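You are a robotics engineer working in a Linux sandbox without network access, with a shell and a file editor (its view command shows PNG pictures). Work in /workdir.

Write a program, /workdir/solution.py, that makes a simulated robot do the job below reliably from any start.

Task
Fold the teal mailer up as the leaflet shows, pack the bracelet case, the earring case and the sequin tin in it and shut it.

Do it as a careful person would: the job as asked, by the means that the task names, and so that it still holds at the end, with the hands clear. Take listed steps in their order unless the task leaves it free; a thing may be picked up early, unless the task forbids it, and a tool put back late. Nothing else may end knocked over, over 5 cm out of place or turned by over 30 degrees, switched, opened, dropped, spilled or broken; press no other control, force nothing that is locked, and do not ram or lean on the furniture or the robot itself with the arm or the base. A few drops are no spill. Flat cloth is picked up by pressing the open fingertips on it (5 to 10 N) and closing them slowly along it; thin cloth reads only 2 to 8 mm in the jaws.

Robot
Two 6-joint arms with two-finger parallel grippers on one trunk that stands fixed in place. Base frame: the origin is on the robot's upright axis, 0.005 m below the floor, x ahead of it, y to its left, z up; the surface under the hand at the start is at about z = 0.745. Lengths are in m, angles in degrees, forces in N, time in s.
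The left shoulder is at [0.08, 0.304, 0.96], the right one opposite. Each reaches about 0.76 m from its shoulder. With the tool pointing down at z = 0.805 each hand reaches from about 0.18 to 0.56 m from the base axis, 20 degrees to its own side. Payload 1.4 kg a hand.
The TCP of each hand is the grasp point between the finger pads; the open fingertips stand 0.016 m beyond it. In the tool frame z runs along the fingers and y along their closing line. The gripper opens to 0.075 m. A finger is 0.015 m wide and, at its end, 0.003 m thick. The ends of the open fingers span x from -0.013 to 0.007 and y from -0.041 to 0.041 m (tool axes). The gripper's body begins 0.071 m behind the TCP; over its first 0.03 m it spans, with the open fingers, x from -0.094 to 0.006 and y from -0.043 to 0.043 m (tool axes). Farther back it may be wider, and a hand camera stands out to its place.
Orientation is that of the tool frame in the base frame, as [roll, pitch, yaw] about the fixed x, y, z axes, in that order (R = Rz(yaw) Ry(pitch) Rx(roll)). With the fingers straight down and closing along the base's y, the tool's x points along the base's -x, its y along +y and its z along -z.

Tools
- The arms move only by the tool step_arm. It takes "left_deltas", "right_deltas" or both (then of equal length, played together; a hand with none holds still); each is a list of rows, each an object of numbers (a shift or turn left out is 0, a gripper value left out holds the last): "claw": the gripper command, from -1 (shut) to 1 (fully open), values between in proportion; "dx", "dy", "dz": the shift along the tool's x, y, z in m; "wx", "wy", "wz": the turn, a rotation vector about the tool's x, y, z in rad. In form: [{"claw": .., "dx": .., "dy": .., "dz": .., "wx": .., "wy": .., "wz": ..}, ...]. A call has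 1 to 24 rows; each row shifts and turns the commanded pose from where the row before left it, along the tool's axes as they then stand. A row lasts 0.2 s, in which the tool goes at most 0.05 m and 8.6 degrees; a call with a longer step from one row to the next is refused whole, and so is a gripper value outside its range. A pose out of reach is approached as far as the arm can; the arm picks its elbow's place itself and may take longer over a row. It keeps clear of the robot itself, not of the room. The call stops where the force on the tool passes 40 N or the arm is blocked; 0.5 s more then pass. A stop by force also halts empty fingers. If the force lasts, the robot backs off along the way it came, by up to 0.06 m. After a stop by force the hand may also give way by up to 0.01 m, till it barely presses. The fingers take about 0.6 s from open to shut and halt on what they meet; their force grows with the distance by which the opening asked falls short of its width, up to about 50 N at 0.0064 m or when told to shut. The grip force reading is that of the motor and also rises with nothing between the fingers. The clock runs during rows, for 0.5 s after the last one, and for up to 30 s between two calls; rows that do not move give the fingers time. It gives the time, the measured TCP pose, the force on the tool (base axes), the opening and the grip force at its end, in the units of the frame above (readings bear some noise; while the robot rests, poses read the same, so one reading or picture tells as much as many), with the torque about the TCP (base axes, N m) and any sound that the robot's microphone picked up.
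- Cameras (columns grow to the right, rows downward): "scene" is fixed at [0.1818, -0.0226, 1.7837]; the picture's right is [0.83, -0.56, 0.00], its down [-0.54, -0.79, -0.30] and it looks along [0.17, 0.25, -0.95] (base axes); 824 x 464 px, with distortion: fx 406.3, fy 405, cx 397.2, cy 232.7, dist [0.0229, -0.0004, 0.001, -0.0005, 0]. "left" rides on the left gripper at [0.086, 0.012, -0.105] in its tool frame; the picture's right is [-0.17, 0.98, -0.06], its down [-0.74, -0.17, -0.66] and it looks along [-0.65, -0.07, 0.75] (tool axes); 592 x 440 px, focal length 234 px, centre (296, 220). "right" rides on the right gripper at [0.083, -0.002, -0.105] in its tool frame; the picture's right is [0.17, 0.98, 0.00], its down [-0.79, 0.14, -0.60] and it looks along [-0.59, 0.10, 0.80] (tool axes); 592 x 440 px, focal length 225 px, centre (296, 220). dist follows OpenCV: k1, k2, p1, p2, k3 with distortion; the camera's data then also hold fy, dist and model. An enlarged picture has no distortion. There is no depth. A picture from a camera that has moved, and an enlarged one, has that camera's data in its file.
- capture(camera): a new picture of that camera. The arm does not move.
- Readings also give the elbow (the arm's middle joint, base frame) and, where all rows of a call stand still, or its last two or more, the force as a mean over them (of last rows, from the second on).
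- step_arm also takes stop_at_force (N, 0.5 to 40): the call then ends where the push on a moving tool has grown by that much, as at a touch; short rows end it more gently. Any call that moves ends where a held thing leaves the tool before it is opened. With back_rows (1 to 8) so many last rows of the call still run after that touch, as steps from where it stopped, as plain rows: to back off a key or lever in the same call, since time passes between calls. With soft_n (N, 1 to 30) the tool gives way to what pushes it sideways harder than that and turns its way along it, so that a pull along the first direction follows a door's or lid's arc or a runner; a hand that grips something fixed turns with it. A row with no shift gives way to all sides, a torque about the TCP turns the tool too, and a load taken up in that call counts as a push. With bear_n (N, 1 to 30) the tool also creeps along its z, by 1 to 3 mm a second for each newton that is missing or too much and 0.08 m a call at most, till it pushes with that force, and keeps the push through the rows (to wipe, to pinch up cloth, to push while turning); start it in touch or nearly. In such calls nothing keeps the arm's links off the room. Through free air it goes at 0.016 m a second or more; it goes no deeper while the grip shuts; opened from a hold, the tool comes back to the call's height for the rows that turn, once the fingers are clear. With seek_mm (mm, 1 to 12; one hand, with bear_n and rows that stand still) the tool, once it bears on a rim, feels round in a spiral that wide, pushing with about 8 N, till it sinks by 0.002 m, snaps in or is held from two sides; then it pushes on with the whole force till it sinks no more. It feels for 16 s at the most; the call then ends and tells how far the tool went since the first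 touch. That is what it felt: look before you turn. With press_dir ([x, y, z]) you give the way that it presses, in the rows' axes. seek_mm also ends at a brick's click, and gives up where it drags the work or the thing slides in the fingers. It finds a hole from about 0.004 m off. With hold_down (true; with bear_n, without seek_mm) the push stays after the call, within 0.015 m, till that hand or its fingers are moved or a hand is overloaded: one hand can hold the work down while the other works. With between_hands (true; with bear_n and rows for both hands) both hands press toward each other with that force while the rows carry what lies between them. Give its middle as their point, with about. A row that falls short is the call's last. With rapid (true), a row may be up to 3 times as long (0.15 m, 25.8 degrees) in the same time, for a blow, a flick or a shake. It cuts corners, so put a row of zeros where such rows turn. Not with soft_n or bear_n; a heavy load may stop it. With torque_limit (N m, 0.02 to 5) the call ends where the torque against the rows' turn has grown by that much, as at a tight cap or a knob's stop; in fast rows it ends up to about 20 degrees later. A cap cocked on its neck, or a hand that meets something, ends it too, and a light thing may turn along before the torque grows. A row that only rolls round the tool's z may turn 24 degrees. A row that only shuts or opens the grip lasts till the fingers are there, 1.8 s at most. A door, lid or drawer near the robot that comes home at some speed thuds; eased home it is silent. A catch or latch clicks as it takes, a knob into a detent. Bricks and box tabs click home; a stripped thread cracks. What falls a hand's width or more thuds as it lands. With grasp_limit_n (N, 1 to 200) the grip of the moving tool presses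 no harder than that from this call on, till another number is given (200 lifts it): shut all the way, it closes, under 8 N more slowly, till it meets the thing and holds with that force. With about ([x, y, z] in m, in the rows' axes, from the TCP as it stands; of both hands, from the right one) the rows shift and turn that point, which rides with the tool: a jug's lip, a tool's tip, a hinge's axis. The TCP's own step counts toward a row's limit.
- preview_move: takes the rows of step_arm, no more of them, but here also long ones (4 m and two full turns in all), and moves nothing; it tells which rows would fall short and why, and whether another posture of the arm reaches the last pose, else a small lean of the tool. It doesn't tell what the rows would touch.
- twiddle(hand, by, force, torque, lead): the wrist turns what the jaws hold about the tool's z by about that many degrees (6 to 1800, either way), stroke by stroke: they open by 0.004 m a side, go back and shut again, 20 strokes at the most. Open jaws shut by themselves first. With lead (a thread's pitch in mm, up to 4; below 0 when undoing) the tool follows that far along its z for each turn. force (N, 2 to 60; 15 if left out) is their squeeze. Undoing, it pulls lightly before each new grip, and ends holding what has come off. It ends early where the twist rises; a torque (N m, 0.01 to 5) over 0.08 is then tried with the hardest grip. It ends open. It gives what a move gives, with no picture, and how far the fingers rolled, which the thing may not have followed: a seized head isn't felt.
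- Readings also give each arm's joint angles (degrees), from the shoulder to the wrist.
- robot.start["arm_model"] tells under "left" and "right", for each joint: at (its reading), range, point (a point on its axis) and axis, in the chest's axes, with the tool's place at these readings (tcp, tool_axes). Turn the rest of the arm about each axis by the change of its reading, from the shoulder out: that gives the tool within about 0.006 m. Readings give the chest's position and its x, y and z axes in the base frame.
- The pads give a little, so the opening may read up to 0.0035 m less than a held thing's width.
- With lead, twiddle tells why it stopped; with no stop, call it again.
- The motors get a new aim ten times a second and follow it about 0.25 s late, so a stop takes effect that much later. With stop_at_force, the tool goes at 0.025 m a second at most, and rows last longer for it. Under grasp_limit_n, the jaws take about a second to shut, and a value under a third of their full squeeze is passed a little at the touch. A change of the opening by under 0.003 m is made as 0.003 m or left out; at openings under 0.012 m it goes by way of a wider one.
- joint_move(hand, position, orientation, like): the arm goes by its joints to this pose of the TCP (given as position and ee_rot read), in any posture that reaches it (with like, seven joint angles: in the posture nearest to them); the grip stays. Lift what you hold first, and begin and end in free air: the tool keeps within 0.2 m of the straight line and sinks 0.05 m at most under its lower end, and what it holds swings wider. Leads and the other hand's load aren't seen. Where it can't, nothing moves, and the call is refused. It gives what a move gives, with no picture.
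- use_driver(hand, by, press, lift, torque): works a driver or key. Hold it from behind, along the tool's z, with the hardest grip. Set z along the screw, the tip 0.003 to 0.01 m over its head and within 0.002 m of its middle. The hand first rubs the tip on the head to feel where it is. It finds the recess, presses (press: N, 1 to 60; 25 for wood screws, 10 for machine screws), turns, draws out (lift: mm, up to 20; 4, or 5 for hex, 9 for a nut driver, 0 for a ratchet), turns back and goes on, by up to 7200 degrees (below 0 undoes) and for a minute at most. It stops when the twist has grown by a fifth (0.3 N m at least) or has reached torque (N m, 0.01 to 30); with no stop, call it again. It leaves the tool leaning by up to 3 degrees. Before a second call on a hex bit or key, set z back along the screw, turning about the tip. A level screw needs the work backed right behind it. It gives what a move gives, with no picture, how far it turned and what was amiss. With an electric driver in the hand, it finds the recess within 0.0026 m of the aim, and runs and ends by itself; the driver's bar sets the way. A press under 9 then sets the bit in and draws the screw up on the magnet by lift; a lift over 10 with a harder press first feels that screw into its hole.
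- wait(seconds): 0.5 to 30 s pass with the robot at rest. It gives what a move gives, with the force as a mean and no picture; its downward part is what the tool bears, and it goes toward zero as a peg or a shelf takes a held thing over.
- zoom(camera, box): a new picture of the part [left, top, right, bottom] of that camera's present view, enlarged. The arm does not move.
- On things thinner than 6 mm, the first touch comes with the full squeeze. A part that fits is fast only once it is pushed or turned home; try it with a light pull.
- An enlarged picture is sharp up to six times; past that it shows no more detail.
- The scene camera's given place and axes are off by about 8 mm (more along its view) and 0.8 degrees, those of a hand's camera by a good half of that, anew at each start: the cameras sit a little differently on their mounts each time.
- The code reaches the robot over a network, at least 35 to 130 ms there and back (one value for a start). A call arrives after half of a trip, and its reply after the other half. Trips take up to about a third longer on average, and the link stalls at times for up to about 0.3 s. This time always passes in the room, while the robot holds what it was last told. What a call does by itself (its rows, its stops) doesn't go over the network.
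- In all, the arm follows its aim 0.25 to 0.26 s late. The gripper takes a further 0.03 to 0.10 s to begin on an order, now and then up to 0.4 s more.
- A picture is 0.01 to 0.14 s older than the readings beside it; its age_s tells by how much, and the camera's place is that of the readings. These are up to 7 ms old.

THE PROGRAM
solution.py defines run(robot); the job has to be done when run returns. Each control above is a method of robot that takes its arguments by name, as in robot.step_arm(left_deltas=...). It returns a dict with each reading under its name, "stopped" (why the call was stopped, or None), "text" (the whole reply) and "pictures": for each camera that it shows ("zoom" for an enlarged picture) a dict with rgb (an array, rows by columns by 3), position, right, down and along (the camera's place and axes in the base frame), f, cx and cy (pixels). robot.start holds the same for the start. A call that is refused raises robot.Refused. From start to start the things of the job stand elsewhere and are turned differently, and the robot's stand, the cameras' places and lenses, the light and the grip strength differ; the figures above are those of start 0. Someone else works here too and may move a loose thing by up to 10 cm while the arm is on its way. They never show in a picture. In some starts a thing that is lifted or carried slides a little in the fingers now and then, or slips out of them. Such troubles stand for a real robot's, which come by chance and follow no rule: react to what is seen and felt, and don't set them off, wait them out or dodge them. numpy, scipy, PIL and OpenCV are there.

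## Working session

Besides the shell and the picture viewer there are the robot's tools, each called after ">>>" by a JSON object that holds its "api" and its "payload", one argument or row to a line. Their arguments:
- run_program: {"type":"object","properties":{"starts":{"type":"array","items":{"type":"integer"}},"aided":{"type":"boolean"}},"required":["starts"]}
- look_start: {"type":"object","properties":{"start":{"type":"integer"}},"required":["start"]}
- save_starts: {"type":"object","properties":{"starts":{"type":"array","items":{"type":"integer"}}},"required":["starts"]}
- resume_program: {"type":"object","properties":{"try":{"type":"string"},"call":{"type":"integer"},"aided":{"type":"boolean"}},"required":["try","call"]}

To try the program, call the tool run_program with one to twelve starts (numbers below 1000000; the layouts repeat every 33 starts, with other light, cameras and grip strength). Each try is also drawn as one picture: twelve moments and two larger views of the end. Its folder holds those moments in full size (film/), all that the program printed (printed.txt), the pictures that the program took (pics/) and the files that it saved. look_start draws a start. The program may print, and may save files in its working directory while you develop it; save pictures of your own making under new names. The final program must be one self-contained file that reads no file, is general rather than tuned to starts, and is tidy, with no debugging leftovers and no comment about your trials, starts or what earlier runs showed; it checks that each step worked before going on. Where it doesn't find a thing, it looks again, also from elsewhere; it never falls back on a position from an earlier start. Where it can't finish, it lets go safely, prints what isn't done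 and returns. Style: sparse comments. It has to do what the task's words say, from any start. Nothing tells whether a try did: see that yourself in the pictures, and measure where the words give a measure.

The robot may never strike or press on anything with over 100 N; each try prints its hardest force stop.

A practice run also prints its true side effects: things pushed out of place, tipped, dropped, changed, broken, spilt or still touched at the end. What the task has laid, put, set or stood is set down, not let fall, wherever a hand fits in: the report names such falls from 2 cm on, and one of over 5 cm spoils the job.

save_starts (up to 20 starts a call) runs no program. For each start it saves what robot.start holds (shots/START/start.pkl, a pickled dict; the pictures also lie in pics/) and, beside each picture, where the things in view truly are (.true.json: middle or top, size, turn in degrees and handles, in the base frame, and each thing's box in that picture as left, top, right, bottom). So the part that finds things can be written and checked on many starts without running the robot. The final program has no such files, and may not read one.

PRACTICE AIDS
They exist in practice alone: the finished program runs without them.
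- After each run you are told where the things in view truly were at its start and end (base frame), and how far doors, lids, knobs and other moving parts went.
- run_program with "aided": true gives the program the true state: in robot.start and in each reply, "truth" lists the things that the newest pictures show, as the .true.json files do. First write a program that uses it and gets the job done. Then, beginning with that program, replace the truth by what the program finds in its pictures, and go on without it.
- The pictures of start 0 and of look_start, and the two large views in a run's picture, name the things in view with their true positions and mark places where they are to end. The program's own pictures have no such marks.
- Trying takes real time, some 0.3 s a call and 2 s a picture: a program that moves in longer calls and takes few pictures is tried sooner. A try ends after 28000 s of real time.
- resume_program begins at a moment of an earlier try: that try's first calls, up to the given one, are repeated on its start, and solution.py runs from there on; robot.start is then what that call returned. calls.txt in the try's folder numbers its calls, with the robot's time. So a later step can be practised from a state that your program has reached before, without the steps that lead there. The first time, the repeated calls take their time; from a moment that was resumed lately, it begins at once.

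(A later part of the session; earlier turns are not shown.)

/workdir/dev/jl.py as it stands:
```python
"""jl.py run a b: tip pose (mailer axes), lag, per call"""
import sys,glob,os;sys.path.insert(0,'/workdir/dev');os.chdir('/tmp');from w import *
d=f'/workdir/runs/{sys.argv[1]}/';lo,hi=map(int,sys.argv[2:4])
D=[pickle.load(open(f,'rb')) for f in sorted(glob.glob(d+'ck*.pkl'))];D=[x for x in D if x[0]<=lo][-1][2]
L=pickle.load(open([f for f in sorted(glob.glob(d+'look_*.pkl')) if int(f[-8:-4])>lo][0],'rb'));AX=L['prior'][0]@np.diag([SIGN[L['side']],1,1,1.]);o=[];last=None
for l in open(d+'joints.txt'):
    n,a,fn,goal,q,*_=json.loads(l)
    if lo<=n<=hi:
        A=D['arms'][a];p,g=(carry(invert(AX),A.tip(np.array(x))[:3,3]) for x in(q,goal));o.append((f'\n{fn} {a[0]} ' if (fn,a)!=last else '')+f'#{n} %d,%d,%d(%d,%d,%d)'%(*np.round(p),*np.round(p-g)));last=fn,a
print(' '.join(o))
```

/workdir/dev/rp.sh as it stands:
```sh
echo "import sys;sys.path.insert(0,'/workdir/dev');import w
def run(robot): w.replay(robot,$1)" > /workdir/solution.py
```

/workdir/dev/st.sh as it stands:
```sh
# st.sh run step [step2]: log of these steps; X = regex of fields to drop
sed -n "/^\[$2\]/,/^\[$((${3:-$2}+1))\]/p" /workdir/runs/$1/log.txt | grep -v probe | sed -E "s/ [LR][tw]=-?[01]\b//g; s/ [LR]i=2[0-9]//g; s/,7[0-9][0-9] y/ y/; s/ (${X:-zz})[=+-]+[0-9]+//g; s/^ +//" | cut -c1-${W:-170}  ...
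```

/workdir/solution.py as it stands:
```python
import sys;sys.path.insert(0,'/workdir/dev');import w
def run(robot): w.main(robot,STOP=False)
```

>>> {"api": "run_program", "payload": {
  "starts": [9,10,11,13,14,15,16,17],
  "aided": true
}}

```text
start 9: the program ran to its end; ended at 1474 s after 793 calls; force stops 0; side effects: none; picture: runs/117_start9/film.png
truly, at the start (base frame, m): teal mailer middle [0.413, -0.024, 0.743], turned -92.0 degrees; bracelet case middle [0.477, -0.353, 0.76], turned -71.0 degrees; teal mailer inside top [0.417, -0.025, 0.745], turned -92.0 degrees; earring case middle [0.396, -0.315, 0.76], turned -4.0 degrees; sequin tin middle [0.317, -0.267, 0.76], turned 167.0 degrees; teal mailer left front ear middle [0.326, 0.101, 0.743], turned to 0.0 degrees (shut 90.0, open 0.0); teal mailer front wall middle [0.321, -0.021, 0.743], turned to 0.0 degrees (shut 90.0, open 0.0); order board middle [0.423, -0.313, 0.747], turned -124.0 degrees; teal mailer right inner wall middle [0.407, -0.223, 0.743], turned to -0.0 degrees (shut 90.0, open 0.0); teal mailer left outer wall middle [0.417, 0.106, 0.743], turned to 0.0 degrees (shut 90.0, open 0.0); teal mailer right wall top middle [0.408, -0.189, 0.743], turned to -0.0 degrees (shut 90.0, open 0.0); teal mailer right front ear middle [0.318, -0.144, 0.743], turned to -0.0 degrees (shut 90.0, open 0.0); teal mailer left wall top middle [0.419, 0.14, 0.743], turned to -0.0 degrees (shut 90.0, open 0.0); teal mailer right outer wall middle [0.409, -0.154, 0.743], turned to 0.0 degrees (shut 90.0, open 0.0); teal mailer left inner wall middle [0.42, 0.175, 0.743], turned to -0.0 degrees (shut 90.0, open 0.0); teal mailer left back ear middle [0.509, 0.095,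 0.743], turned to 0.0 degrees (shut 90.0, open 0.0)
truly, at the end (base frame, m): teal mailer middle [0.407, 0.065, 0.743], turned -88.0 degrees; order board middle [0.427, -0.309, 0.746], turned -127.0 degrees; polishing cloth middle [0.617, 0.6, 0.759], its own corners [[0.676, 0.671, 0.742], [0.626, 0.683, 0.749], [0.585, 0.509, 0.742], [0.698, 0.579, 0.755]], 29% lying open
truly, parts that move: teal mailer left front ear turns from 90 (shut) to 0 (open) degrees: 0 at the start, -34.3 to 154.3 on the way, 89.5 at the end; teal mailer front wall turns from 90 (shut) to 0 (open) degrees: 0 at the start, 0 to 150.4 on the way, 89.2 at the end; teal mailer right inner wall turns from 90 (shut) to 0 (open) degrees: -0 at the start, -0.1 to 110.8 on the way, 90.2 at the end; teal mailer left outer wall turns from 90 (shut) to 0 (open) degrees: 0 at the start, -0.1 to 90.4 on the way, 89.6 at the end; teal mailer right wall top turns from 90 (shut) to 0 (open) degrees: -0 at the start, -0.5 to 95.4 on the way, 89.1 at the end; teal mailer right front ear turns from 90 (shut) to 0 (open) degrees: -0 at the start, -34.3 to 155.1 on the way, 89.5 at the end; teal mailer left wall top turns from 90 (shut) to 0 (open) degrees: -0 at the start, -0.4 to 105.7 on the way, 89.3 at the end; teal mailer right outer wall turns from 90 (shut) to 0 (open) degrees: 0 at the start, -0.1 to 90.4 on the way, 89.6 at the end
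While trying to pack the bracelet case: the bracelet case is not in the jaws.

start 10: the program ran to its end; ended at 1604 s after 849 calls; force stops 0; side effects: none; picture: runs/117_start10/film.png
truly, at the start (base frame, m): teal mailer middle [0.418, 0.217, 0.735], turned -80.0 degrees; bracelet case middle [0.507, -0.218, 0.751], turned 131.0 degrees; teal mailer inside top [0.422, 0.217, 0.737], turned -80.0 degrees; earring case middle [0.461, -0.131, 0.751], turned 104.0 degrees; sequin tin middle [0.406, -0.085, 0.751], turned 108.0 degrees; teal mailer front wall middle [0.327, 0.201, 0.735], turned to 0.0 degrees (shut 90.0, open 0.0); teal mailer right front ear middle [0.349, 0.08, 0.735], turned to -0.0 degrees (shut 90.0, open 0.0); teal mailer left front ear middle [0.307, 0.322, 0.735], turned to -0.0 degrees (shut 90.0, open 0.0); teal mailer right outer wall middle [0.44, 0.089, 0.735], turned to 0.0 degrees (shut 90.0, open 0.0); teal mailer left outer wall middle [0.396, 0.345, 0.735], turned to 0.0 degrees (shut 90.0, open 0.0); teal mailer right wall top middle [0.446, 0.054, 0.735], turned to 0.0 degrees (shut 90.0, open 0.0); teal mailer left wall top middle [0.39, 0.379, 0.735], turned to 0.0 degrees (shut 90.0, open 0.0); teal mailer right inner wall middle [0.452, 0.021, 0.735], turned to 0.0 degrees (shut 90.0, open 0.0); teal mailer back wall middle [0.51, 0.233, 0.735], turned to -0.0 degrees (shut 90.0, open 0.0); teal mailer right back ear middle [0.529, 0.112, 0.735], turned to 0.0 degrees (shut 90.0, open 0.0); teal mailer left inner wall middle [0.384, 0.413, 0.735], turned to 0.0 degrees (shut 90.0, open 0.0)
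truly, at the end (base frame, m): teal mailer middle [0.403, 0.128, 0.735], turned -76.0 degrees; order board middle [0.464, -0.162, 0.738], turned -142.0 degrees; teal mailer left wall top middle [0.38, 0.221, 0.798], turned to 88.9 degrees (shut 90.0, open 0.0); teal mailer left outer wall middle [0.379, 0.224, 0.767], turned to 89.6 degrees (shut 90.0, open 0.0); teal mailer left lid wing middle [0.382, 0.211, 0.772], turned to 93.1 degrees (shut 90.0, open 0.0); teal mailer right front ear middle [0.393, 0.028, 0.766], turned to 89.5 degrees (shut 90.0, open 0.0); teal mailer right wall top middle [0.426, 0.036, 0.798], turned to 88.9 degrees (shut 90.0, open 0.0)
truly, parts that move: teal mailer front wall turns from 90 (shut) to 0 (open) degrees: 0 at the start, 0 to 151.1 on the way, 89.2 at the end; teal mailer right front ear turns from 90 (shut) to 0 (open) degrees: -0 at the start, -36.7 to 154.8 on the way, 89.5 at the end; teal mailer left front ear turns from 90 (shut) to 0 (open) degrees: -0 at the start, -36.7 to 152.4 on the way, 89.5 at the end; teal mailer right outer wall turns from 90 (shut) to 0 (open) degrees: 0 at the start, 0 to 90.4 on the way, 89.6 at the end; teal mailer left outer wall turns from 90 (shut) to 0 (open) degrees: 0 at the start, -0.1 to 90.4 on the way, 89.6 at the end; teal mailer right wall top turns from 90 (shut) to 0 (open) degrees: 0 at the start, -0.1 to 100.1 on the way, 88.9 at the end; teal mailer left wall top turns from 90 (shut) to 0 (open) degrees: 0 at the start, -0.3 to 98.5 on the way, 88.9 at the end; teal mailer right inner wall turns from 90 (shut) to 0 (open) degrees: 0 at the start, -1.9 to 111 on the way, 90.4 at the end

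start 11: the program ran to its end; ended at 1484 s after 757 calls; force stops 1, the hardest at 40 N; side effects: none; picture: runs/117_start11/film.png
truly, at the start (base frame, m): teal mailer middle [0.358, 0.213, 0.738], turned -69.0 degrees; bracelet case middle [0.398, -0.19, 0.754], turned 161.0 degrees; teal mailer inside top [0.362, 0.215, 0.74], turned -69.0 degrees; earring case middle [0.323, -0.123, 0.754], turned 38.0 degrees; sequin tin middle [0.265, -0.056, 0.754], turned 96.0 degrees; order board middle [0.338, -0.119, 0.741], turned -131.0 degrees; teal mailer front wall middle [0.272, 0.18, 0.738], turned to 0.0 degrees (shut 90.0, open 0.0); teal mailer back wall middle [0.445, 0.247, 0.738], turned to -0.0 degrees (shut 90.0, open 0.0); teal mailer left outer wall middle [0.312, 0.335, 0.738], turned to 0.0 degrees (shut 90.0, open 0.0); teal mailer right outer wall middle [0.405, 0.092, 0.738], turned to 0.0 degrees (shut 90.0, open 0.0); teal mailer left front ear middle [0.229, 0.295, 0.738], turned to -0.0 degrees (shut 90.0, open 0.0); teal mailer right front ear middle [0.317, 0.066, 0.738], turned to -0.0 degrees (shut 90.0, open 0.0); teal mailer left wall top middle [0.299, 0.367, 0.738], turned to 0.0 degrees (shut 90.0, open 0.0); teal mailer right inner wall middle [0.43, 0.028, 0.738], turned to 0.0 degrees (shut 90.0, open 0.0); teal mailer right wall top middle [0.418, 0.06, 0.738], turned to 0.0 degrees (shut 90.0, open 0.0); teal mailer left back ear middle [0.4, 0.361, 0.738], turned to 0.0 degrees (shut 90.0, open 0.0)
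truly, at the end (base frame, m): teal mailer middle [0.429, 0.111, 0.738], turned -105.0 degrees; bracelet case middle [0.396, -0.192, 0.754], turned 161.0 degrees; teal mailer inside top [0.432, 0.11, 0.74], turned -105.0 degrees; earring case middle [0.322, -0.125, 0.754], turned 38.0 degrees; sequin tin middle [0.264, -0.057, 0.754], turned 95.0 degrees; order board middle [0.336, -0.121, 0.741], turned -131.0 degrees; teal mailer right lid wing middle [0.468, -0.014, 0.862], turned to 0.1 degrees (shut 90.0, open 0.0); teal mailer right wall top middle [0.404, 0.019, 0.802], turned to 77.7 degrees (shut 90.0, open 0.0); teal mailer right outer wall middle [0.403, 0.016, 0.77], turned to 89.7 degrees (shut 90.0, open 0.0); teal mailer right inner wall middle [0.405, 0.023, 0.772], turned to 101.5 degrees (shut 90.0, open 0.0); polishing cloth middle [0.534, 0.813, 0.754], its own corners [[0.588, 0.887, 0.737], [0.537, 0.896, 0.744], [0.508, 0.72, 0.737], [0.616, 0.797, 0.75]], 29% lying open; teal mailer left wall top middle [0.453, 0.203, 0.801], turned to 92.5 degrees (shut 90.0, open 0.0)
truly, parts that move: teal mailer front wall turns from 90 (shut) to 0 (open) degrees: 0 at the start, 0 to 151.8 on the way, 89.5 at the end; teal mailer back wall turns from 90 (shut) to 0 (open) degrees: -0 at the start, -0 to 160 on the way, 89.8 at the end; teal mailer left outer wall turns from 90 (shut) to 0 (open) degrees: 0 at the start, -0.1 to 90.4 on the way, 89.6 at the end; teal mailer right outer wall turns from 90 (shut) to 0 (open) degrees: 0 at the start, -0.1 to 90.4 on the way, 89.7 at the end; teal mailer left front ear turns from 90 (shut) to 0 (open) degrees: -0 at the start, -39.5 to 155.5 on the way, 89.5 at the end; teal mailer right front ear turns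 from 90 (shut) to 0 (open) degrees: -0 at the start, -39.5 to 155.5 on the way, 89.6 at the end; teal mailer left wall top turns from 90 (shut) to 0 (open) degrees: 0 at the start, -1 to 103.9 on the way, 92.5 at the end; teal mailer right inner wall turns from 90 (shut) to 0 (open) degrees: 0 at the start, 0 to 111 on the way, 101.5 at the end
While trying to lock the left wall: stopped in row 2 (left hand): the force on the tool passed its limit at 40 N (the readings are from after the stop); the commanded pose is now the measured one.

start 13: the program ran to its end; ended at 1303 s after 735 calls; force stops 0; side effects: none; picture: runs/117_start13/film.png
truly, at the start (base frame, m): teal mailer middle [0.471, 0.214, 0.741], turned -88.0 degrees; bracelet case middle [0.507, -0.19, 0.757], turned 101.0 degrees; teal mailer inside top [0.475, 0.214, 0.743], turned -88.0 degrees; earring case middle [0.616, -0.161, 0.757], turned -46.0 degrees; sequin tin middle [0.683, -0.096, 0.757], turned -139.0 degrees; teal mailer front wall middle [0.378, 0.21, 0.741], turned to 0.0 degrees (shut 90.0, open 0.0); teal mailer right front ear middle [0.384, 0.088, 0.741], turned to -0.0 degrees (shut 90.0, open 0.0); teal mailer right inner wall middle [0.479, 0.015, 0.741], turned to 0.0 degrees (shut 90.0, open 0.0); order board middle [0.581, -0.158, 0.744], turned 113.0 degrees; teal mailer left front ear middle [0.374, 0.332, 0.741], turned to -0.0 degrees (shut 90.0, open 0.0); teal mailer right wall top middle [0.477, 0.049, 0.741], turned to 0.0 degrees (shut 90.0, open 0.0); teal mailer right outer wall middle [0.476, 0.084, 0.741], turned to 0.0 degrees (shut 90.0, open 0.0); teal mailer left outer wall middle [0.465, 0.343, 0.741], turned to 0.0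 degrees (shut 90.0, open 0.0); teal mailer left wall top middle [0.464, 0.378, 0.741], turned to 0.0 degrees (shut 90.0, open 0.0); teal mailer back wall middle [0.564, 0.217, 0.741], turned to -0.0 degrees (shut 90.0, open 0.0); teal mailer right back ear middle [0.567, 0.095, 0.741], turned to 0.0 degrees (shut 90.0, open 0.0)
truly, at the end (base frame, m): teal mailer middle [0.435, 0.059, 0.741], turned -91.0 degrees; teal mailer right wall top middle [0.433, -0.036, 0.804], turned to 88.3 degrees (shut 90.0, open 0.0); teal mailer right front ear middle [0.399, -0.036, 0.772], turned to 89.5 degrees (shut 90.0, open 0.0); teal mailer right outer wall middle [0.433, -0.04, 0.773], turned to 89.6 degrees (shut 90.0, open 0.0); teal mailer right inner wall middle [0.433, -0.033, 0.773], turned to 91.1 degrees (shut 90.0, open 0.0); teal mailer right lid wing middle [0.434, -0.027, 0.778], turned to 92.9 degrees (shut 90.0, open 0.0); polishing cloth middle [0.562, 0.761, 0.757], its own corners [[0.603, 0.843, 0.74], [0.551, 0.844, 0.747], [0.551, 0.665, 0.74], [0.645, 0.759, 0.753]], 29% lying open; order board middle [0.581, -0.158, 0.744], turned 113.0 degrees; teal mailer front wall middle [0.373, 0.06, 0.772], turned to 89.2 degrees (shut 90.0, open 0.0); teal mailer tuck flap middle [0.376, 0.06, 0.771], turned to 88.6 degrees (shut 90.0, open 0.0); teal mailer lid middle [0.436, 0.059, 0.802], turned to 91.0 degrees (shut 90.0, open 0.0)
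truly, parts that move: teal mailer front wall turns from 90 (shut) to 0 (open) degrees: 0 at the start, 0 to 150.2 on the way, 89.2 at the end; teal mailer right front ear turns from 90 (shut) to 0 (open) degrees: -0 at the start, -32.8 to 157.1 on the way, 89.5 at the end; teal mailer right inner wall turns from 90 (shut) to 0 (open) degrees: 0 at the start, -3.1 to 110.4 on the way, 91.1 at the end; teal mailer left front ear turns from 90 (shut) to 0 (open) degrees: -0 at the start, -32.8 to 150.8 on the way, 89.5 at the end; teal mailer right wall top turns from 90 (shut) to 0 (open) degrees: 0 at the start, -0.1 to 105 on the way, 88.3 at the end; teal mailer right outer wall turns from 90 (shut) to 0 (open) degrees: 0 at the start, 0 to 90.4 on the way, 89.6 at the end; teal mailer left outer wall turns from 90 (shut) to 0 (open) degrees: 0 at the start, -0.1 to 90.4 on the way, 89.6 at the end; teal mailer left wall top turns from 90 (shut) to 0 (open) degrees: 0 at the start, -0.7 to 101.6 on the way, 89.1 at the end

start 14: the program ran to its end; ended at 1544 s after 855 calls; force stops 0; side effects: none; picture: runs/117_start14/film.png
truly, at the start (base frame, m): teal mailer middle [0.332, 0.359, 0.739], turned -117.0 degrees; bracelet case middle [0.398, -0.028, 0.755], turned -20.0 degrees; teal mailer inside top [0.336, 0.357, 0.741], turned -117.0 degrees; earring case middle [0.39, -0.108, 0.755], turned 103.0 degrees; sequin tin middle [0.369, -0.195, 0.755], turned 23.0 degrees; order board middle [0.385, -0.107, 0.742], turned -10.0 degrees; teal mailer right inner wall middle [0.242, 0.181, 0.739], turned to 0.0 degrees (shut 90.0, open 0.0); teal mailer right outer wall middle [0.273, 0.243, 0.739], turned to 0.0 degrees (shut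 90.0, open 0.0); teal mailer right back ear middle [0.359, 0.208, 0.739], turned to 0.0 degrees (shut 90.0, open 0.0); teal mailer right wall top middle [0.258, 0.212, 0.739], turned to 0.0 degrees (shut 90.0, open 0.0); teal mailer back wall middle [0.415, 0.317, 0.739], turned to -0.0 degrees (shut 90.0, open 0.0); teal mailer right front ear middle [0.195, 0.291, 0.739], turned to -0.0 degrees (shut 90.0, open 0.0); teal mailer right lid wing middle [0.448, 0.177, 0.739], turned to 0.0 degrees (shut 90.0, open 0.0); teal mailer front wall middle [0.249, 0.401, 0.739], turned to 0.0 degrees (shut 90.0, open 0.0); teal mailer lid middle [0.497, 0.276, 0.739], turned to 0.0 degrees (shut 90.0, open 0.0); teal mailer left back ear middle [0.469, 0.427, 0.739], turned to 0.0 degrees (shut 90.0, open 0.0)
truly, at the end (base frame, m): teal mailer middle [0.359, 0.165, 0.739], turned -73.0 degrees; order board middle [0.387, -0.102, 0.742], turned -10.0 degrees; teal mailer left wall top middle [0.331, 0.256, 0.802], turned to 89.9 degrees (shut 90.0, open 0.0); polishing cloth middle [0.419, 0.819, 0.755], its own corners [[0.465, 0.899, 0.738], [0.413, 0.903, 0.745], [0.403, 0.724, 0.738], [0.502, 0.813, 0.751]], 29% lying open; teal mailer left outer wall middle [0.33, 0.259, 0.771], turned to 89.6 degrees (shut 90.0, open 0.0); teal mailer left lid wing middle [0.334, 0.247, 0.776], turned to 93.4 degrees (shut 90.0, open 0.0); teal mailer left front ear middle [0.298, 0.246, 0.77], turned to 89.5 degrees (shut 90.0, open 0.0); teal mailer lid middle [0.359, 0.165, 0.8], turned to 91.1 degrees (shut 90.0, open 0.0); teal mailer right wall top middle [0.387, 0.074, 0.802], turned to 88.2 degrees (shut 90.0, open 0.0); teal mailer right front ear middle [0.354, 0.064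, 0.77], turned to 89.5 degrees (shut 90.0, open 0.0)
truly, parts that move: teal mailer right inner wall turns from 90 (shut) to 0 (open) degrees: 0 at the start, 0 to 117.3 on the way, 91.1 at the end; teal mailer right outer wall turns from 90 (shut) to 0 (open) degrees: 0 at the start, 0 to 90.4 on the way, 89.6 at the end; teal mailer right back ear turns from 90 (shut) to 0 (open) degrees: 0 at the start, -64 to 155.9 on the way, 89.5 at the end; teal mailer right wall top turns from 90 (shut) to 0 (open) degrees: 0 at the start, -0.9 to 92.5 on the way, 88.2 at the end; teal mailer back wall turns from 90 (shut) to 0 (open) degrees: -0 at the start, -0.1 to 157 on the way, 91.1 at the end; teal mailer right front ear turns from 90 (shut) to 0 (open) degrees: -0 at the start, -32.2 to 155.7 on the way, 89.5 at the end; teal mailer right lid wing turns from 90 (shut) to 0 (open) degrees: 0 at the start, 0 to 172 on the way, 93.6 at the end; teal mailer front wall turns from 90 (shut) to 0 (open) degrees: 0 at the start, 0 to 150.1 on the way, 89.2 at the end
While trying to start the tuck flap: stopped in row 1 (left hand): the held thing left the tool; the commanded pose is now the measured one.
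While trying to pack the earring case: the earring case has moved.

start 15: the program ran to its end; ended at 1369 s after 742 calls; force stops 0; side effects: none; picture: runs/117_start15/film.png
truly, at the start (base frame, m): teal mailer middle [0.419, 0.093, 0.743], turned -77.0 degrees; bracelet case middle [0.52, -0.243, 0.759], turned -143.0 degrees; teal mailer inside top [0.423, 0.094, 0.744], turned -77.0 degrees; earring case middle [0.39, -0.217, 0.759], turned -28.0 degrees; sequin tin middle [0.308, -0.218, 0.759], turned 143.0 degrees; order board middle [0.428, -0.231, 0.746], turned -96.0 degrees; teal mailer front wall middle [0.329, 0.073, 0.743], turned to 0.0 degrees (shut 90.0, open 0.0); teal mailer right front ear middle [0.357, -0.046, 0.743], turned to -0.0 degrees (shut 90.0, open 0.0); teal mailer right inner wall middle [0.463, -0.101, 0.743], turned to 0.0 degrees (shut 90.0, open 0.0); teal mailer left front ear middle [0.303, 0.193, 0.743], turned to -0.0 degrees (shut 90.0, open 0.0); teal mailer right wall top middle [0.455, -0.067, 0.743], turned to 0.0 degrees (shut 90.0, open 0.0); teal mailer right outer wall middle [0.448, -0.033, 0.743], turned to 0.0 degrees (shut 90.0, open 0.0); teal mailer left outer wall middle [0.391, 0.22, 0.743], turned to 0.0 degrees (shut 90.0, open 0.0); teal mailer left wall top middle [0.383, 0.254, 0.743], turned to 0.0 degrees (shut 90.0, open 0.0); teal mailer left inner wall middle [0.376, 0.288, 0.743], turned to 0.0 degrees (shut 90.0, open 0.0); teal mailer back wall middle [0.51, 0.114, 0.743], turned to -0.0 degrees (shut 90.0, open 0.0)
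truly, at the end (base frame, m): teal mailer middle [0.41, 0.098, 0.743], turned -86.0 degrees; order board middle [0.428, -0.231, 0.746], turned -96.0 degrees; teal mailer left wall top middle [0.402, 0.193, 0.806], turned to 89.0 degrees (shut 90.0, open 0.0); teal mailer right wall top middle [0.417, 0.003, 0.806], turned to 88.3 degrees (shut 90.0, open 0.0); teal mailer left front ear middle [0.368, 0.19, 0.773], turned to 89.5 degrees (shut 90.0, open 0.0); teal mailer left outer wall middle [0.402, 0.196, 0.774], turned to 89.6 degrees (shut 90.0, open 0.0); teal mailer right front ear middle [0.383, 0.0, 0.773], turned to 89.5 degrees (shut 90.0, open 0.0); teal mailer left inner wall middle [0.403, 0.189, 0.775], turned to 90.4 degrees (shut 90.0, open 0.0); teal mailer left lid wing middle [0.403, 0.183, 0.78], turned to 92.9 degrees (shut 90.0, open 0.0); teal mailer right outer wall middle [0.417, -0.001, 0.774], turned to 89.6 degrees (shut 90.0, open 0.0)
truly, parts that move: teal mailer front wall turns from 90 (shut) to 0 (open) degrees: 0 at the start, 0 to 151.3 on the way, 89.2 at the end; teal mailer right front ear turns from 90 (shut) to 0 (open) degrees: -0 at the start, -37.3 to 153.9 on the way, 89.5 at the end; teal mailer right inner wall turns from 90 (shut) to 0 (open) degrees: 0 at the start, -3.9 to 120.1 on the way, 91.1 at the end; teal mailer left front ear turns from 90 (shut) to 0 (open) degrees: -0 at the start, -37.3 to 154.4 on the way, 89.5 at the end; teal mailer right wall top turns from 90 (shut) to 0 (open) degrees: 0 at the start, -0.6 to 96.9 on the way, 88.3 at the end; teal mailer right outer wall turns from 90 (shut) to 0 (open) degrees: 0 at the start, -0.7 to 90.4 on the way, 89.6 at the end; teal mailer left outer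 wall turns from 90 (shut) to 0 (open) degrees: 0 at the start, -0.1 to 90.4 on the way, 89.6 at the end; teal mailer left wall top turns from 90 (shut) to 0 (open) degrees: 0 at the start, -0.3 to 102.2 on the way, 89 at the end
While trying to pack the bracelet case: the bracelet case is not in the jaws.

start 16: the program ran to its end; ended at 1537 s after 766 calls; force stops 0; side effects: none; picture: runs/117_start16/film.png
truly, at the start (base frame, m): teal mailer middle [0.466, -0.009, 0.738], turned -64.0 degrees; bracelet case middle [0.431, -0.294, 0.754], turned -158.0 degrees; teal mailer inside top [0.469, -0.007, 0.74], turned -64.0 degrees; earring case middle [0.534, -0.333, 0.754], turned -127.0 degrees; sequin tin middle [0.576, -0.418, 0.754], turned 130.0 degrees; teal mailer left front ear middle [0.33, 0.061, 0.738], turned to -0.0 degrees (shut 90.0, open 0.0); order board middle [0.499, -0.336, 0.741], turned 58.0 degrees; teal mailer left outer wall middle [0.409, 0.108, 0.738], turned to 0.0 degrees (shut 90.0, open 0.0); teal mailer left wall top middle [0.393, 0.139, 0.738], turned to 0.0 degrees (shut 90.0, open 0.0); teal mailer front wall middle [0.382, -0.049, 0.738], turned to 0.0 degrees (shut 90.0, open 0.0); teal mailer left inner wall middle [0.378, 0.17, 0.738], turned to 0.0 degrees (shut 90.0, open 0.0); teal mailer right front ear middle [0.437, -0.159, 0.738], turned to -0.0 degrees (shut 90.0, open 0.0); teal mailer left back ear middle [0.494, 0.142, 0.738], turned to 0.0 degrees (shut 90.0, open 0.0); teal mailer right inner wall middle [0.553, -0.188, 0.738], turned to 0.0 degrees (shut 90.0, open 0.0); teal mailer back wall middle [0.549, 0.032, 0.738], turned to -0.0 degrees (shut 90.0, open 0.0); teal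 mailer right wall top middle [0.538, -0.157, 0.738], turned to 0.0 degrees (shut 90.0, open 0.0)
truly, at the end (base frame, m): teal mailer middle [0.432, 0.166, 0.738], turned -105.0 degrees; bracelet case middle [0.431, -0.294, 0.754], turned -158.0 degrees; teal mailer inside top [0.436, 0.165, 0.74], turned -105.0 degrees; earring case middle [0.534, -0.333, 0.754], turned -127.0 degrees; sequin tin middle [0.576, -0.418, 0.754], turned 130.0 degrees; teal mailer left inner wall middle [0.468, 0.301, 0.786], turned to 36.7 degrees (shut 90.0, open 0.0); order board middle [0.499, -0.336, 0.741], turned 58.0 degrees; teal mailer left front ear middle [0.425, 0.272, 0.769], turned to 78.7 degrees (shut 90.0, open 0.0); teal mailer left outer wall middle [0.466, 0.291, 0.747], turned to 15.3 degrees (shut 90.0, open 0.0); teal mailer left lid wing middle [0.534, 0.253, 0.861], turned to -0.6 degrees (shut 90.0, open 0.0); teal mailer left back ear middle [0.492, 0.253, 0.769], turned to 82.0 degrees (shut 90.0, open 0.0); teal mailer front wall middle [0.372, 0.182, 0.769], turned to 89.6 degrees (shut 90.0, open 0.0); teal mailer tuck flap middle [0.513, 0.145, 0.946], turned to 20.0 degrees (shut 90.0, open 0.0)
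truly, parts that move: teal mailer left front ear turns from 90 (shut) to 0 (open) degrees: -0 at the start, -54.3 to 154.1 on the way, 78.7 at the end; teal mailer left outer wall turns from 90 (shut) to 0 (open) degrees: 0 at the start, -0.2 to 90.4 on the way, 15.3 at the end; teal mailer left wall top turns from 90 (shut) to 0 (open) degrees: 0 at the start, -0.5 to 116.9 on the way, 77.2 at the end; teal mailer front wall turns from 90 (shut) to 0 (open) degrees: 0 at the start, 0 to 156.2 on the way, 89.6 at the end; teal mailer left inner wall turns from 90 (shut) to 0 (open) degrees: 0 at the start, -19 to 65.2 on the way, 36.7 at the end; teal mailer right front ear turns from 90 (shut) to 0 (open) degrees: -0 at the start, -54.3 to 156.6 on the way, 89.6 at the end; teal mailer left back ear turns from 90 (shut) to 0 (open) degrees: 0 at the start, -49.1 to 153.6 on the way, 82 at the end; teal mailer right inner wall turns from 90 (shut) to 0 (open) degrees: 0 at the start, -3.7 to 116 on the way, 97.8 at the end
While trying to lock the left wall: the jaws missed the card.
While trying to lock the left wall: the jaws missed the card.
While trying to lock the left wall: the jaws missed the card.
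While trying to lock the left wall: the jaws missed the card.
While trying to lock the left wall: the jaws missed the card.
While trying to lock the left wall: the jaws missed the card.
While trying to lock the left wall: the jaws missed the card.

start 17: the program ran to its end; ended at 1873 s after 973 calls; force stops 1, the hardest at 40 N; side effects: none; picture: runs/117_start17/film.png
truly, at the start (base frame, m): teal mailer middle [0.414, -0.06, 0.736], turned -80.0 degrees; bracelet case middle [0.499, -0.391, 0.753], turned -80.0 degrees; teal mailer inside top [0.418, -0.059, 0.738], turned -80.0 degrees; earring case middle [0.404, -0.334, 0.753], turned -128.0 degrees; sequin tin middle [0.359, -0.278, 0.753], turned 18.0 degrees; teal mailer left front ear middle [0.303, 0.045, 0.736], turned to 0.0 degrees (shut 90.0, open 0.0); teal mailer front wall middle [0.323, -0.076, 0.736], turned to 0.0 degrees (shut 90.0, open 0.0); teal mailer left outer wall middle [0.392, 0.068, 0.736], turned to -0.0 degrees (shut 90.0, open 0.0); teal mailer left wall top middle [0.386, 0.102, 0.736], turned to -0.0 degrees (shut 90.0, open 0.0); teal mailer left inner wall middle [0.38, 0.136, 0.736], turned to -0.0 degrees (shut 90.0, open 0.0); teal mailer left back ear middle [0.484, 0.076, 0.736], turned to -0.0 degrees (shut 90.0, open 0.0); teal mailer right front ear middle [0.345, -0.196, 0.736], turned to 0.0 degrees (shut 90.0, open 0.0); teal mailer back wall middle [0.506, -0.044, 0.736], turned to -0.0 degrees (shut 90.0, open 0.0); teal mailer right outer wall middle [0.436, -0.188, 0.736], turned to 0.0 degrees (shut 90.0, open 0.0); teal mailer right wall top middle [0.442, -0.222, 0.736], turned to -0.0 degrees (shut 90.0, open 0.0);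 teal mailer right back ear middle [0.526, -0.165, 0.736], turned to -0.0 degrees (shut 90.0, open 0.0)
truly, at the end (base frame, m): teal mailer middle [0.462, 0.074, 0.736], turned -87.0 degrees; order board middle [0.443, -0.348, 0.739], turned -130.0 degrees
truly, parts that move: teal mailer left front ear turns from 90 (shut) to 0 (open) degrees: 0 at the start, -47.1 to 153.4 on the way, 89.5 at the end; teal mailer front wall turns from 90 (shut) to 0 (open) degrees: 0 at the start, 0 to 154.1 on the way, 89.2 at the end; teal mailer left outer wall turns from 90 (shut) to 0 (open) degrees: -0 at the start, -0.1 to 90.5 on the way, 89.6 at the end; teal mailer left wall top turns from 90 (shut) to 0 (open) degrees: -0 at the start, -0.7 to 140.1 on the way, 89.9 at the end; teal mailer left inner wall turns from 90 (shut) to 0 (open) degrees: -0 at the start, -19.5 to 111.1 on the way, 90.2 at the end; teal mailer left back ear turns from 90 (shut) to 0 (open) degrees: -0 at the start, -29.6 to 159.9 on the way, 89.6 at the end; teal mailer right front ear turns from 90 (shut) to 0 (open) degrees: 0 at the start, -47.1 to 151.6 on the way, 89.5 at the end; teal mailer back wall turns from 90 (shut) to 0 (open) degrees: -0 at the start, -0.1 to 147.4 on the way, 91.2 at the end
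While trying to lock the left wall: stopped in row 11 (left hand): the force on the tool passed its limit at 40 N (the readings are from after the stop); the commanded pose is now the measured one.
While trying to lock the left wall: stopped in row 10 (left hand): the held thing left the tool; the commanded pose is now the measured one.
```

```bash
cd /workdir; python3 dev/s.py 117 | sed -E 's/( ?lean[0-9]+)+/ lean/g'
```

```text
117_start10: [2]16 24 [3]22 [4]22 [5]> 17 [6]> lean 91 [7]> 88 [8]> -30 > 83 [9]> 82 [10]> 84 [11]80 [12]> clk 80 [13]clk 80 [14]89 [15]89 [16][-1 29 10 ] [17][ 28 -21 10 ] [18]> [-34 -19 10 ] [19]> 94 [20]93 [21]56 [22]91 91 91 91 91 91 91 STOPPED at 22 shut the lid 91 

117_start11: [2]21 [3]24 [4]24 [5]> 18 [6]> lean 91 [7]> 89 [8]> 83 [9]> 82 [10]> 85 [11]> 83 [12]> clk 78 [13]clk (stopped in row 2 (left hand): the force) !stopped in row 2 (left hand): force on tool passed@lock_side<fold_side! 92 92 92 92 92 > 92 > STOPPED at 13 lock the left wall 92 

117_start13: [2]14 21 24 [3]23 [4]> 21 [5]> 18 [6]> lean 90 [7]> 87 [8]> 82 [9]82 [10]84 [11]80 [12]clk 80 [13]clk 84 [14]88 [15]89 [16][ 1 32 10 ] [17][ 30 -20 10 ] [18]> [-33 -21 10 ] [19]> 93 [20]> 94 [21]66 [22]DONE #735 t=1303 real=2084 91 

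117_start14: [2]23 [3]25 [4]> 23 [5]> !Slippedstopped in row 1 (left hand): held thing le@take_front<tow! > > 18 [6]> lean 88 [7]> 48 87 [8]> 83 [9]> 82 [10]> 82 [11]81 [12]> clk 79 [13]> clk 81 [14]88 [15]90 [16][ 1 32 10 ] [17]!earring case has moved@over_thing<pick_up! [-29 -22 10 ] [18][ 33 -21 10 ] [19]> 94 [20]94 [21]62 [22]91 91 91 91 DONE #855 t=1544 real=2369 91 

117_start15: [2]17 26 [3]21 [4]> 23 [5]> 16 [6]> 86 [7]> 88 [8]> 83 [9]83 [10]81 [11]81 [12]clk 78 [13]clk 84 [14]88 [15]89 [16](stopped in row 6 (right hand): the held) !bracelet case is not in jaws@check_grip<bring! [-2 33 10 ] [17][ 30 -20 10 ] [18]> [-32 -23 10 ] [19]> 93 [20]> 93 [21]55 [22]91 DONE #742 t=1369 real=2144 91 

117_start16: [2]> 16 26 [3]> 22 [4]> 23 [5]> 17 [6]> lean 88 [7]> 91 [8]> 82 [9]> 82 [10]> 82 [11]> 81 [12]> clk 82 [13]> 71 !jaws missed card@raise_side<fold_side! !jaws missed card@raise_side<fold_side! !jaws missed card@raise_side<fold_side! !jaws missed card@raise_side<fold_side! > !jaws missed card@raise_side<fold_side! !jaws missed card@raise_side<fold_side! !jaws missed card@raise_side<fold_side! STOPPED at 13 lock the left wall 

117_start17: [2]> > 13 22 [3]21 [4]22 [5]> 17 [6]> lean 86 [7]> 90 [8]> 85 [9]> 81 [10]86 [11]> 81 [12]> clk 80 [13]> 54 (stopped in row 11 (left hand): the forc) !stopped in row 11 (left hand): force on tool passe@lock_side<fold_side! (stopped in row 10 (left hand): the held) !Slippedstopped in row 10 (left hand): held thing l@travel<park! > clk 84 [14]89 [15]90 [16][-3 33 10 ] [17][ 27 -21 10 ] [18][-34 -17 10 ] [19]93 [20]> 94 [21]52 [22]DONE #973 t=1873 real=3006 91 

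117_start9: [2]> 20 34 [3]24 [4]23 [5]> > 16 [6]> lean 91 [7]> 88 [8]> 86 [9]> 81 [10]84 [11]> 81 [12]> clk 80 [13]clk 81 [14]89 [15]89 [16](stopped in row 1 (right hand): the held) !bracelet case is not in jaws@check_grip<bring! [-0 33 10 ] [17][ 27 -23 10 ] [18][-35 -20 10 ] [19]> 94 [20]> 93 [21]56 [22]DONE #793 t=1474 real=2244 91 
```

```bash
cd /workdir; X='[LR][bf]e|R[oti]|L|T|F|B' N=16 bash dev/st.sh 117_start16 13 | cut -c1-130;  X='[LR][bf]e|R[oti]|L|T|F|B' N=26 bash dev/st.sh 117_start17 13| cut -c1-130; X='[LR][bf]e|R[oti]|L|T|F|B' N=11 bash dev/st.sh 117_start11 13| cut -c1-130; for r in 10 14 15; do X='[LR][bf]e|[LR][otiw]|F|B' N=30 bash dev/st.sh 117_start$r 22 | grep '|' | sed 's/.*|//' | tr '\n' ';'; echo; done
```

```text
[13] lock the left wall #475 t=957 real=1433
station 38>5 L411,103,-92
#479 414,89 y-86 |395,0.85 e3,-0,0
#487 413,93 y-94 |366,0.82 e3,-2,0
station 1 l 32
#492 413,93 y-94 |769,0.80 e-1,2,0 Lt-5
#517 415,95 y-93 t1 Li=17 Lo=42 |486,0.86 e-4,1,0
#532 417,95 y-93 Li=13 Lo=30 Lt=51 |492,0.87 e-4,-1,-0
#553 381,94 y-96 Li=34 Lo=14 Lt=71 |608,0.91 e2,1,1 Lt-18 Li+15
station 3 l 32
#558 381,94 y-96 Li=34 Lo=14 Lt=71 |790,0.81 e1,1,0 Lt-16 Li+16
TROUBLE Trouble('the jaws missed the card') clamp:317<raise_side:423<fold_side:391<attempt:837
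#580 384,94 y-96 Li=37 Lo=15 Lt=77 |391,0.97 e2,2,1 Lt-19 Li+18
thing earring case [-1.5 -0.1 -0.1]
thing bracelet case [-1.3 -0.2  1.9]
thing sequin tin [-4.1  0.4 -4.4]
[13] lock the left wall #494 t=1000 real=1467
station 39>5 L428,98,-86
#498 438,101 y-77 |560,0.95 e-1,0,0
#507 441,96 y-85 |569,0.94 e-0,0,-1 Lt-5
station 1 l 32
#512 441,96 y-85 |855,0.85 e-2,-0,-0 Lt-5
#536 444,98 y-85 Li=16 Lo=42 |670,0.93 e-2,-2,0
#551 445,97 y-85 Li=6 Lo=31 Lt=54 |626,0.94 e-1,-1,-0
#571 438,30 y-84 Li=8 Lo=14 Lt=54 |755,0.91 e-2,-1,0 Lt-10 Li+9
station 3 l 32
#576 438,30 y-84 Li=8 Lo=14 Lt=54 |853,0.86 e-1,-1,0 Lt-9 Li+10
#602 443,31 y-84 Li=2 Lo=38 Lt=37 |716,0.94 e-3,-0,0 Li-4
#618 444,31 y-85 Li=3 Lo=30 Lt=56 |648,0.95 e-1,-1,1
#626 !! stopped in row 11 (left hand): the force on the tool passed its limit at 40 N (the readings are from after the stop); the 
TROUBLE Trouble('stopped in row 11 (left hand): the force on the tool passed its limit at 40 N (the readings are from after the st
#635 449,26 y-86 Li=-1 |500,0.96 e0,0,0 Li+13
thing earring case [ 1.7 -1.   0.3]
thing bracelet case [-0.7 -1.5 -1.1]
station 5 l 32
#641 449,26 y-86 Li=-1 Lo=46 Lt=49 |921,0.86 e0,-1,0 Lt-10 Li+10
#663 453,28 y-86 Li=3 Lo=29 Lt=58 |674,0.95 e-0,0,-0 Lt-4 Li+4
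#673 !! stopped in row 10 (left hand): the held thing left the tool; the commanded pose is now the measured one
TROUBLE Slipped('stopped in row 10 (left hand): the held thing left the tool; the commanded pose is now the measured one') play:40
#682 502,-104 y-83 |486,0.96 e1,-2,1
thing earring case [ 1.7 -1.   0.3]
thing bracelet case [-0.8 -1.4 -1.1]
[13] lock the left wall #426 t=836 real=1273
station 1 l 32
#431 465,80 y-79 |971,0.84 e1,-1,0 Lt-4
#458 465,80 y-79 Li=18 Lo=42 |439,0.93 e-1,1,0
#472 466,80 y-80 Li=8 Lo=35 Lt=54 |465,0.91 e-0,1,0
#487 !! heard: click, click
#488 !! stopped in row 2 (left hand): the force on the tool passed its limit at 40 N (the readings are from after the stop); the c
TROUBLE Trouble('stopped in row 2 (left hand): the force on the tool passed its limit at 40 N (the readings are from after the sto
#495 466,65 y-78 |171,0.72 e-3,-3,-0
thing bracelet case [ 0.6 -0.3 -5.8]
thing earring case [ 0.2 -0.6 -4.5]
436,0.93 e1,1,-0;652,0.92 e-1,-2,-0 L-9;472,0.90 e-1,-1,-0 L-7;647,0.89 e-0,-2,-0 L-9;447,0.90 e-1,-1,-0 L-8;652,0.90 e-2,-2,-0 L-9;458,0.90 e-1,-1,-0 L-8;693,0.91 e-2,-2,-0 L-8;450,0.90 e-2,-1,-0 L-8;695,0.91 e-2,-1,-0 L-8;459,0.90 e-1,-1,-0 L-8;692,0.91 e-1,-2,-0 L-8;454,0.90 e-2,-1,-0 L-8;777,0.91 e-1,-1,-0 L-9;502,0.90 e-0,-1,-0 L-8;719,0.91 e-1,-1,-0 L-9;
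456,0.88 e0,0,1;756,0.91 e1,-3,0 L-8 T+4;480,0.91 e1,-3,0 L-8 T+4;757,0.91 e-0,-3,0 L-8;497,0.89 e1,-2,0 L-8;731,0.92 e1,-3,0 L-9;492,0.91 e0,-2,0 L-8;772,0.93 e0,-3,0 L-7 T+4;495,0.89 e0,-1,0 L-8 T+4;806,0.92 e-0,-2,0 L-4 T+5;
393,0.93 e2,1,-0;747,0.92 e1,-2,0 L-7 T+4;403,0.93 e-0,-2,0 L-7 T+4;753,0.92 e1,-2,0 L-5 T+4;
```

```bash
cd /workdir && python3 dev/jl.py 117_start16 528 548;python3 dev/jl.py 117_start17 547 566; python3 dev/jl.py 117_start11 468 489; bash dev/rp.sh "'117_start17',551,560,'zoom left',4"
```

```text
crease_top l #528 157,-12,12(-4,2,3) #529 153,-16,132(-3,-2,-1) 
travel l #530 165,-47,80(-2,-3,1) 
lock_side l #533 162,-28,54(0,-2,3) #534 162,-24,52(0,2,0) #535 156,-12,45(10,4,-2) #536 148,-8,55(13,8,-3) #537 129,-5,66(14,11,1) #538 109,-3,70(14,14,4) #539 82,-2,74(6,15,14) #540 80,-14,21(-16,2,-2) 
lock_side r #541 -59,-61,103(-3,-1,-2) 
travel r #542 -564,-119,237(0,0,2) 
lock_side l #543 91,-17,49(-5,0,1) #544 93,-17,50(-3,0,2) #545 92,-18,45(-5,-2,-2) #546 91,-18,45(-5,-2,-2) #547 91,-19,44(-5,-2,-3) #548 91,-18,44(-5,-2,-3)

crease_top l #547 159,-11,14(-2,3,5) #548 156,-13,134(0,1,1) 
travel l #549 167,-47,78(0,-2,-1) 
lock_side l #552 160,-23,54(1,1,2) #553 149,-7,47(7,7,0) #554 138,-8,55(6,6,-3) #555 118,-9,70(6,6,4) #556 92,-6,76(0,9,11) #557 67,-6,74(-6,9,13) #558 100,-5,48(6,10,26) 
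lock_side r #559 -48,-58,108(7,4,3) 
travel r #560 -531,-187,235(2,-1,0) 
lock_side l #561 91,-12,48(-3,3,0) #562 91,-11,50(-3,4,2) #563 102,-40,24(9,-25,-23) #564 101,-40,24(8,-25,-23) #565 100,-40,24(6,-25,-23) #566 98,-38,24(4,-23,-23)

crease_top l #468 159,-11,15(-2,3,6) #469 157,-13,135(1,1,2) 
travel l #470 168,-44,83(1,0,3) 
lock_side l #473 159,-22,60(2,4,4) #474 157,-29,54(0,-4,-2) #475 142,-13,52(2,2,2) #476 130,-14,63(0,1,2) #477 111,-12,68(0,3,2) #478 93,-14,65(1,2,0) #479 77,-15,61(3,1,1) #480 92,-15,32(-3,1,9) 
lock_side r #481 -52,-62,103(2,0,-2) 
travel r #482 -361,-251,233(2,-2,-2) 
lock_side l #483 96,-15,49(2,0,1) #484 96,-16,51(1,0,3) #485 90,-17,40(-4,-2,-7) #486 77,-14,38(-18,1,-9) #487 63,-6,42(-32,10,-5)
```

>>> {"api": "resume_program", "payload": {
  "try": "117_start17",
  "call": 551,
  "aided": true
}}

```text
start 17: the program ran to its end; ended at 1133 s after 60 calls; force stops 1, the hardest at 46 N; side effects: mailer left side is still touched; mailer left roll is still touched; mailer left inner is still touched; picture: runs/118_start17/film.png
truly, at the start (base frame, m): teal mailer middle [0.414, -0.06, 0.736], turned -80.0 degrees; bracelet case middle [0.499, -0.391, 0.753], turned -80.0 degrees; teal mailer inside top [0.418, -0.059, 0.738], turned -80.0 degrees; earring case middle [0.404, -0.334, 0.753], turned -128.0 degrees; sequin tin middle [0.359, -0.278, 0.753], turned 18.0 degrees; teal mailer left front ear middle [0.303, 0.045, 0.736], turned to 0.0 degrees (shut 90.0, open 0.0); teal mailer front wall middle [0.323, -0.076, 0.736], turned to 0.0 degrees (shut 90.0, open 0.0); teal mailer left outer wall middle [0.392, 0.068, 0.736], turned to -0.0 degrees (shut 90.0, open 0.0); teal mailer left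 wall top middle [0.386, 0.102, 0.736], turned to -0.0 degrees (shut 90.0, open 0.0); teal mailer left inner wall middle [0.38, 0.136, 0.736], turned to -0.0 degrees (shut 90.0, open 0.0); teal mailer left back ear middle [0.484, 0.076, 0.736], turned to -0.0 degrees (shut 90.0, open 0.0); teal mailer right front ear middle [0.345, -0.196, 0.736], turned to 0.0 degrees (shut 90.0, open 0.0); teal mailer back wall middle [0.506, -0.044, 0.736], turned to -0.0 degrees (shut 90.0, open 0.0); teal mailer right outer wall middle [0.436, -0.188, 0.736], turned to 0.0 degrees (shut 90.0, open 0.0); teal mailer right wall top middle [0.442, -0.222, 0.736], turned to -0.0 degrees (shut 90.0, open 0.0); teal mailer right back ear middle [0.526, -0.165, 0.736], turned to -0.0 degrees (shut 90.0, open 0.0)
truly, at the end (base frame, m): teal mailer middle [0.462, 0.094, 0.736], turned -86.0 degrees; bracelet case middle [0.493, -0.39, 0.752], turned -84.0 degrees; teal mailer inside top [0.466, 0.095, 0.737], turned -86.0 degrees; earring case middle [0.403, -0.324, 0.752], turned -134.0 degrees; sequin tin middle [0.363, -0.264, 0.752], turned 12.0 degrees; teal mailer left wall top middle [0.455, 0.199, 0.802], turned to 16.5 degrees (shut 90.0, open 0.0); teal mailer left inner wall middle [0.455, 0.196, 0.836], turned to -5.4 degrees (shut 90.0, open 0.0); teal mailer left front ear middle [0.421, 0.187, 0.767], turned to 88.9 degrees (shut 90.0, open 0.0); teal mailer left outer wall middle [0.455, 0.196, 0.767], turned to 83.4 degrees (shut 90.0, open 0.0); teal mailer left back ear middle [0.49, 0.192, 0.767], turned to 89.0 degrees (shut 90.0, open 0.0); teal mailer left lid wing middle [0.525, 0.209, 0.859], turned to 0.1 degrees (shut 90.0, open 0.0); teal mailer front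 wall middle [0.4, 0.09, 0.767], turned to 88.2 degrees (shut 90.0, open 0.0); teal mailer back wall middle [0.524, 0.098, 0.768], turned to 88.8 degrees (shut 90.0, open 0.0); teal mailer lid middle [0.532, 0.099, 0.859], turned to -5.6 degrees (shut 90.0, open 0.0); teal mailer tuck flap middle [0.534, 0.099, 0.945], turned to 17.2 degrees (shut 90.0, open 0.0); teal mailer right inner wall middle [0.468, 0.003, 0.769], turned to 99.6 degrees (shut 90.0, open 0.0)
truly, parts that move: teal mailer left front ear turns from 90 (shut) to 0 (open) degrees: 0 at the start, -47.1 to 153.4 on the way, 88.9 at the end; teal mailer front wall turns from 90 (shut) to 0 (open) degrees: 0 at the start, 0 to 154.1 on the way, 88.2 at the end; teal mailer left outer wall turns from 90 (shut) to 0 (open) degrees: -0 at the start, -0.1 to 90.4 on the way, 83.4 at the end; teal mailer left wall top turns from 90 (shut) to 0 (open) degrees: -0 at the start, -0.7 to 104.7 on the way, 16.5 at the end; teal mailer left inner wall turns from 90 (shut) to 0 (open) degrees: -0 at the start, -6.6 to 35.5 on the way, -5.4 at the end; teal mailer left back ear turns from 90 (shut) to 0 (open) degrees: -0 at the start, -29.6 to 159.9 on the way, 89 at the end; teal mailer right front ear turns from 90 (shut) to 0 (open) degrees: 0 at the start, -47.1 to 151.6 on the way, 89.5 at the end; teal mailer back wall turns from 90 (shut) to 0 (open) degrees: -0 at the start, -0.1 to 147.4 on the way, 88.8 at the end
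```

```bash
cd /workdir && sed -E 's/ (R(be|fe|o|t|i|w)|L|T|Lw)=[-0-9]+//g' runs/118_start17/log.txt; ls runs/118_start17/pics | grep png | tr '\n' ' '
```

```text
552 446,97,736 y-85 F=89 Lbe=86 Lfe=81 Li=8 Lo=17 Lt=54
553 448,95,736 y-87 F=89 Lbe=86 Lfe=81 Li=5 Lo=16 Lt=52
554 448,94,736 y-87 F=88 Lbe=86 Lfe=82 Li=2 Lo=30 Lt=42
555 448,94,736 y-87 F=88 Lbe=86 Lfe=86 Li=2 Lo=50 Lt=39
556 450,93,736 y-88 F=89 Lbe=88 Lfe=88 Li=1 Lo=71 Lt=33
557 450,92,736 y-88 F=89 Lbe=91 Lfe=90 Li=-1 Lo=90 Lt=32
558 450,92,736 y-88 F=89 Lbe=90 Lfe=90 Li=-1 Lo=90 Lt=37
  #573 !! stopped in row 4 (left hand): the force on the tool passed its limit at 46 N (the readings are from after the stop); the commanded pose is now the measured one
558 452,93,736 y-88 F=89 Lbe=88 Lfe=88 Li=4 Lo=71 Lt=55
558 453,94,737 y-87 t1 F=88 Lbe=88 Lfe=88 Li=-3 Lo=77 Lt=42
558 455,94,736 y-87 F=88 Lbe=89 Lfe=89 Li=-5 Lo=80 Lt=26
558 455,94,736 y-87 F=88 Lbe=89 Lfe=89 Li=-5 Lo=80 Lt=26
559 461,94,736 y-86 F=88 Lbe=89 Lfe=89 Li=-6 Lo=82 Lt=20
559 461,94,736 y-86 F=88 Lbe=89 Lfe=89 Li=-6 Lo=82 Lt=19
559 461,94,736 y-86 B=89 F=88 Lbe=89 Lfe=89 Li=-6 Lo=82 Lt=19
560 461,94,736 y-86 B=89 F=88 Lbe=89 Lfe=89 Li=-6 Lo=82 Lt=18
560 462,94,736 y-86 B=89 F=88 Lbe=89 Lfe=89 Li=-6 Lo=83 Lt=18
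560 462,94,736 y-86 B=89 F=88 Lbe=89 Lfe=89 Li=-6 Lo=83 Lt=18
560 462,94,736 y-86 B=89 F=88 Lbe=89 Lfe=89 Li=-6 Lo=83 Lt=17
560 462,94,736 y-86 B=89 F=88 Lbe=89 Lfe=89 Li=-6 Lo=83 Lt=17
560 462,94,736 y-86 B=89 F=88 Lbe=89 Lfe=89 Li=-5 Lo=83 Lt=17
607_zoom.png 609_zoom.png 610_left.png 612_zoom.png 613_left.png 615_zoom.png 616_left.png 618_zoom.png 619_left.png 621_zoom.png 622_left.png 624_zoom.png 625_left.png 627_zoom.png 628_left.png 630_zoom.png 631_left.png 633_zoom.png 634_left.png 636_zoom.png 637_left.png 639_zoom.png 640_left.png 642_zoom.png 643_left.png 645_zoom.png 646_left.png 648_zoom.png 649_left.png 651_zoom.png 652_left.png 654_zoom.png 655_left.png 657_zoom.png 658_left.png 660_zoom.png 661_left.png 664_zoom.png 665_left.png 667_zoom.png 668_left.png 
```

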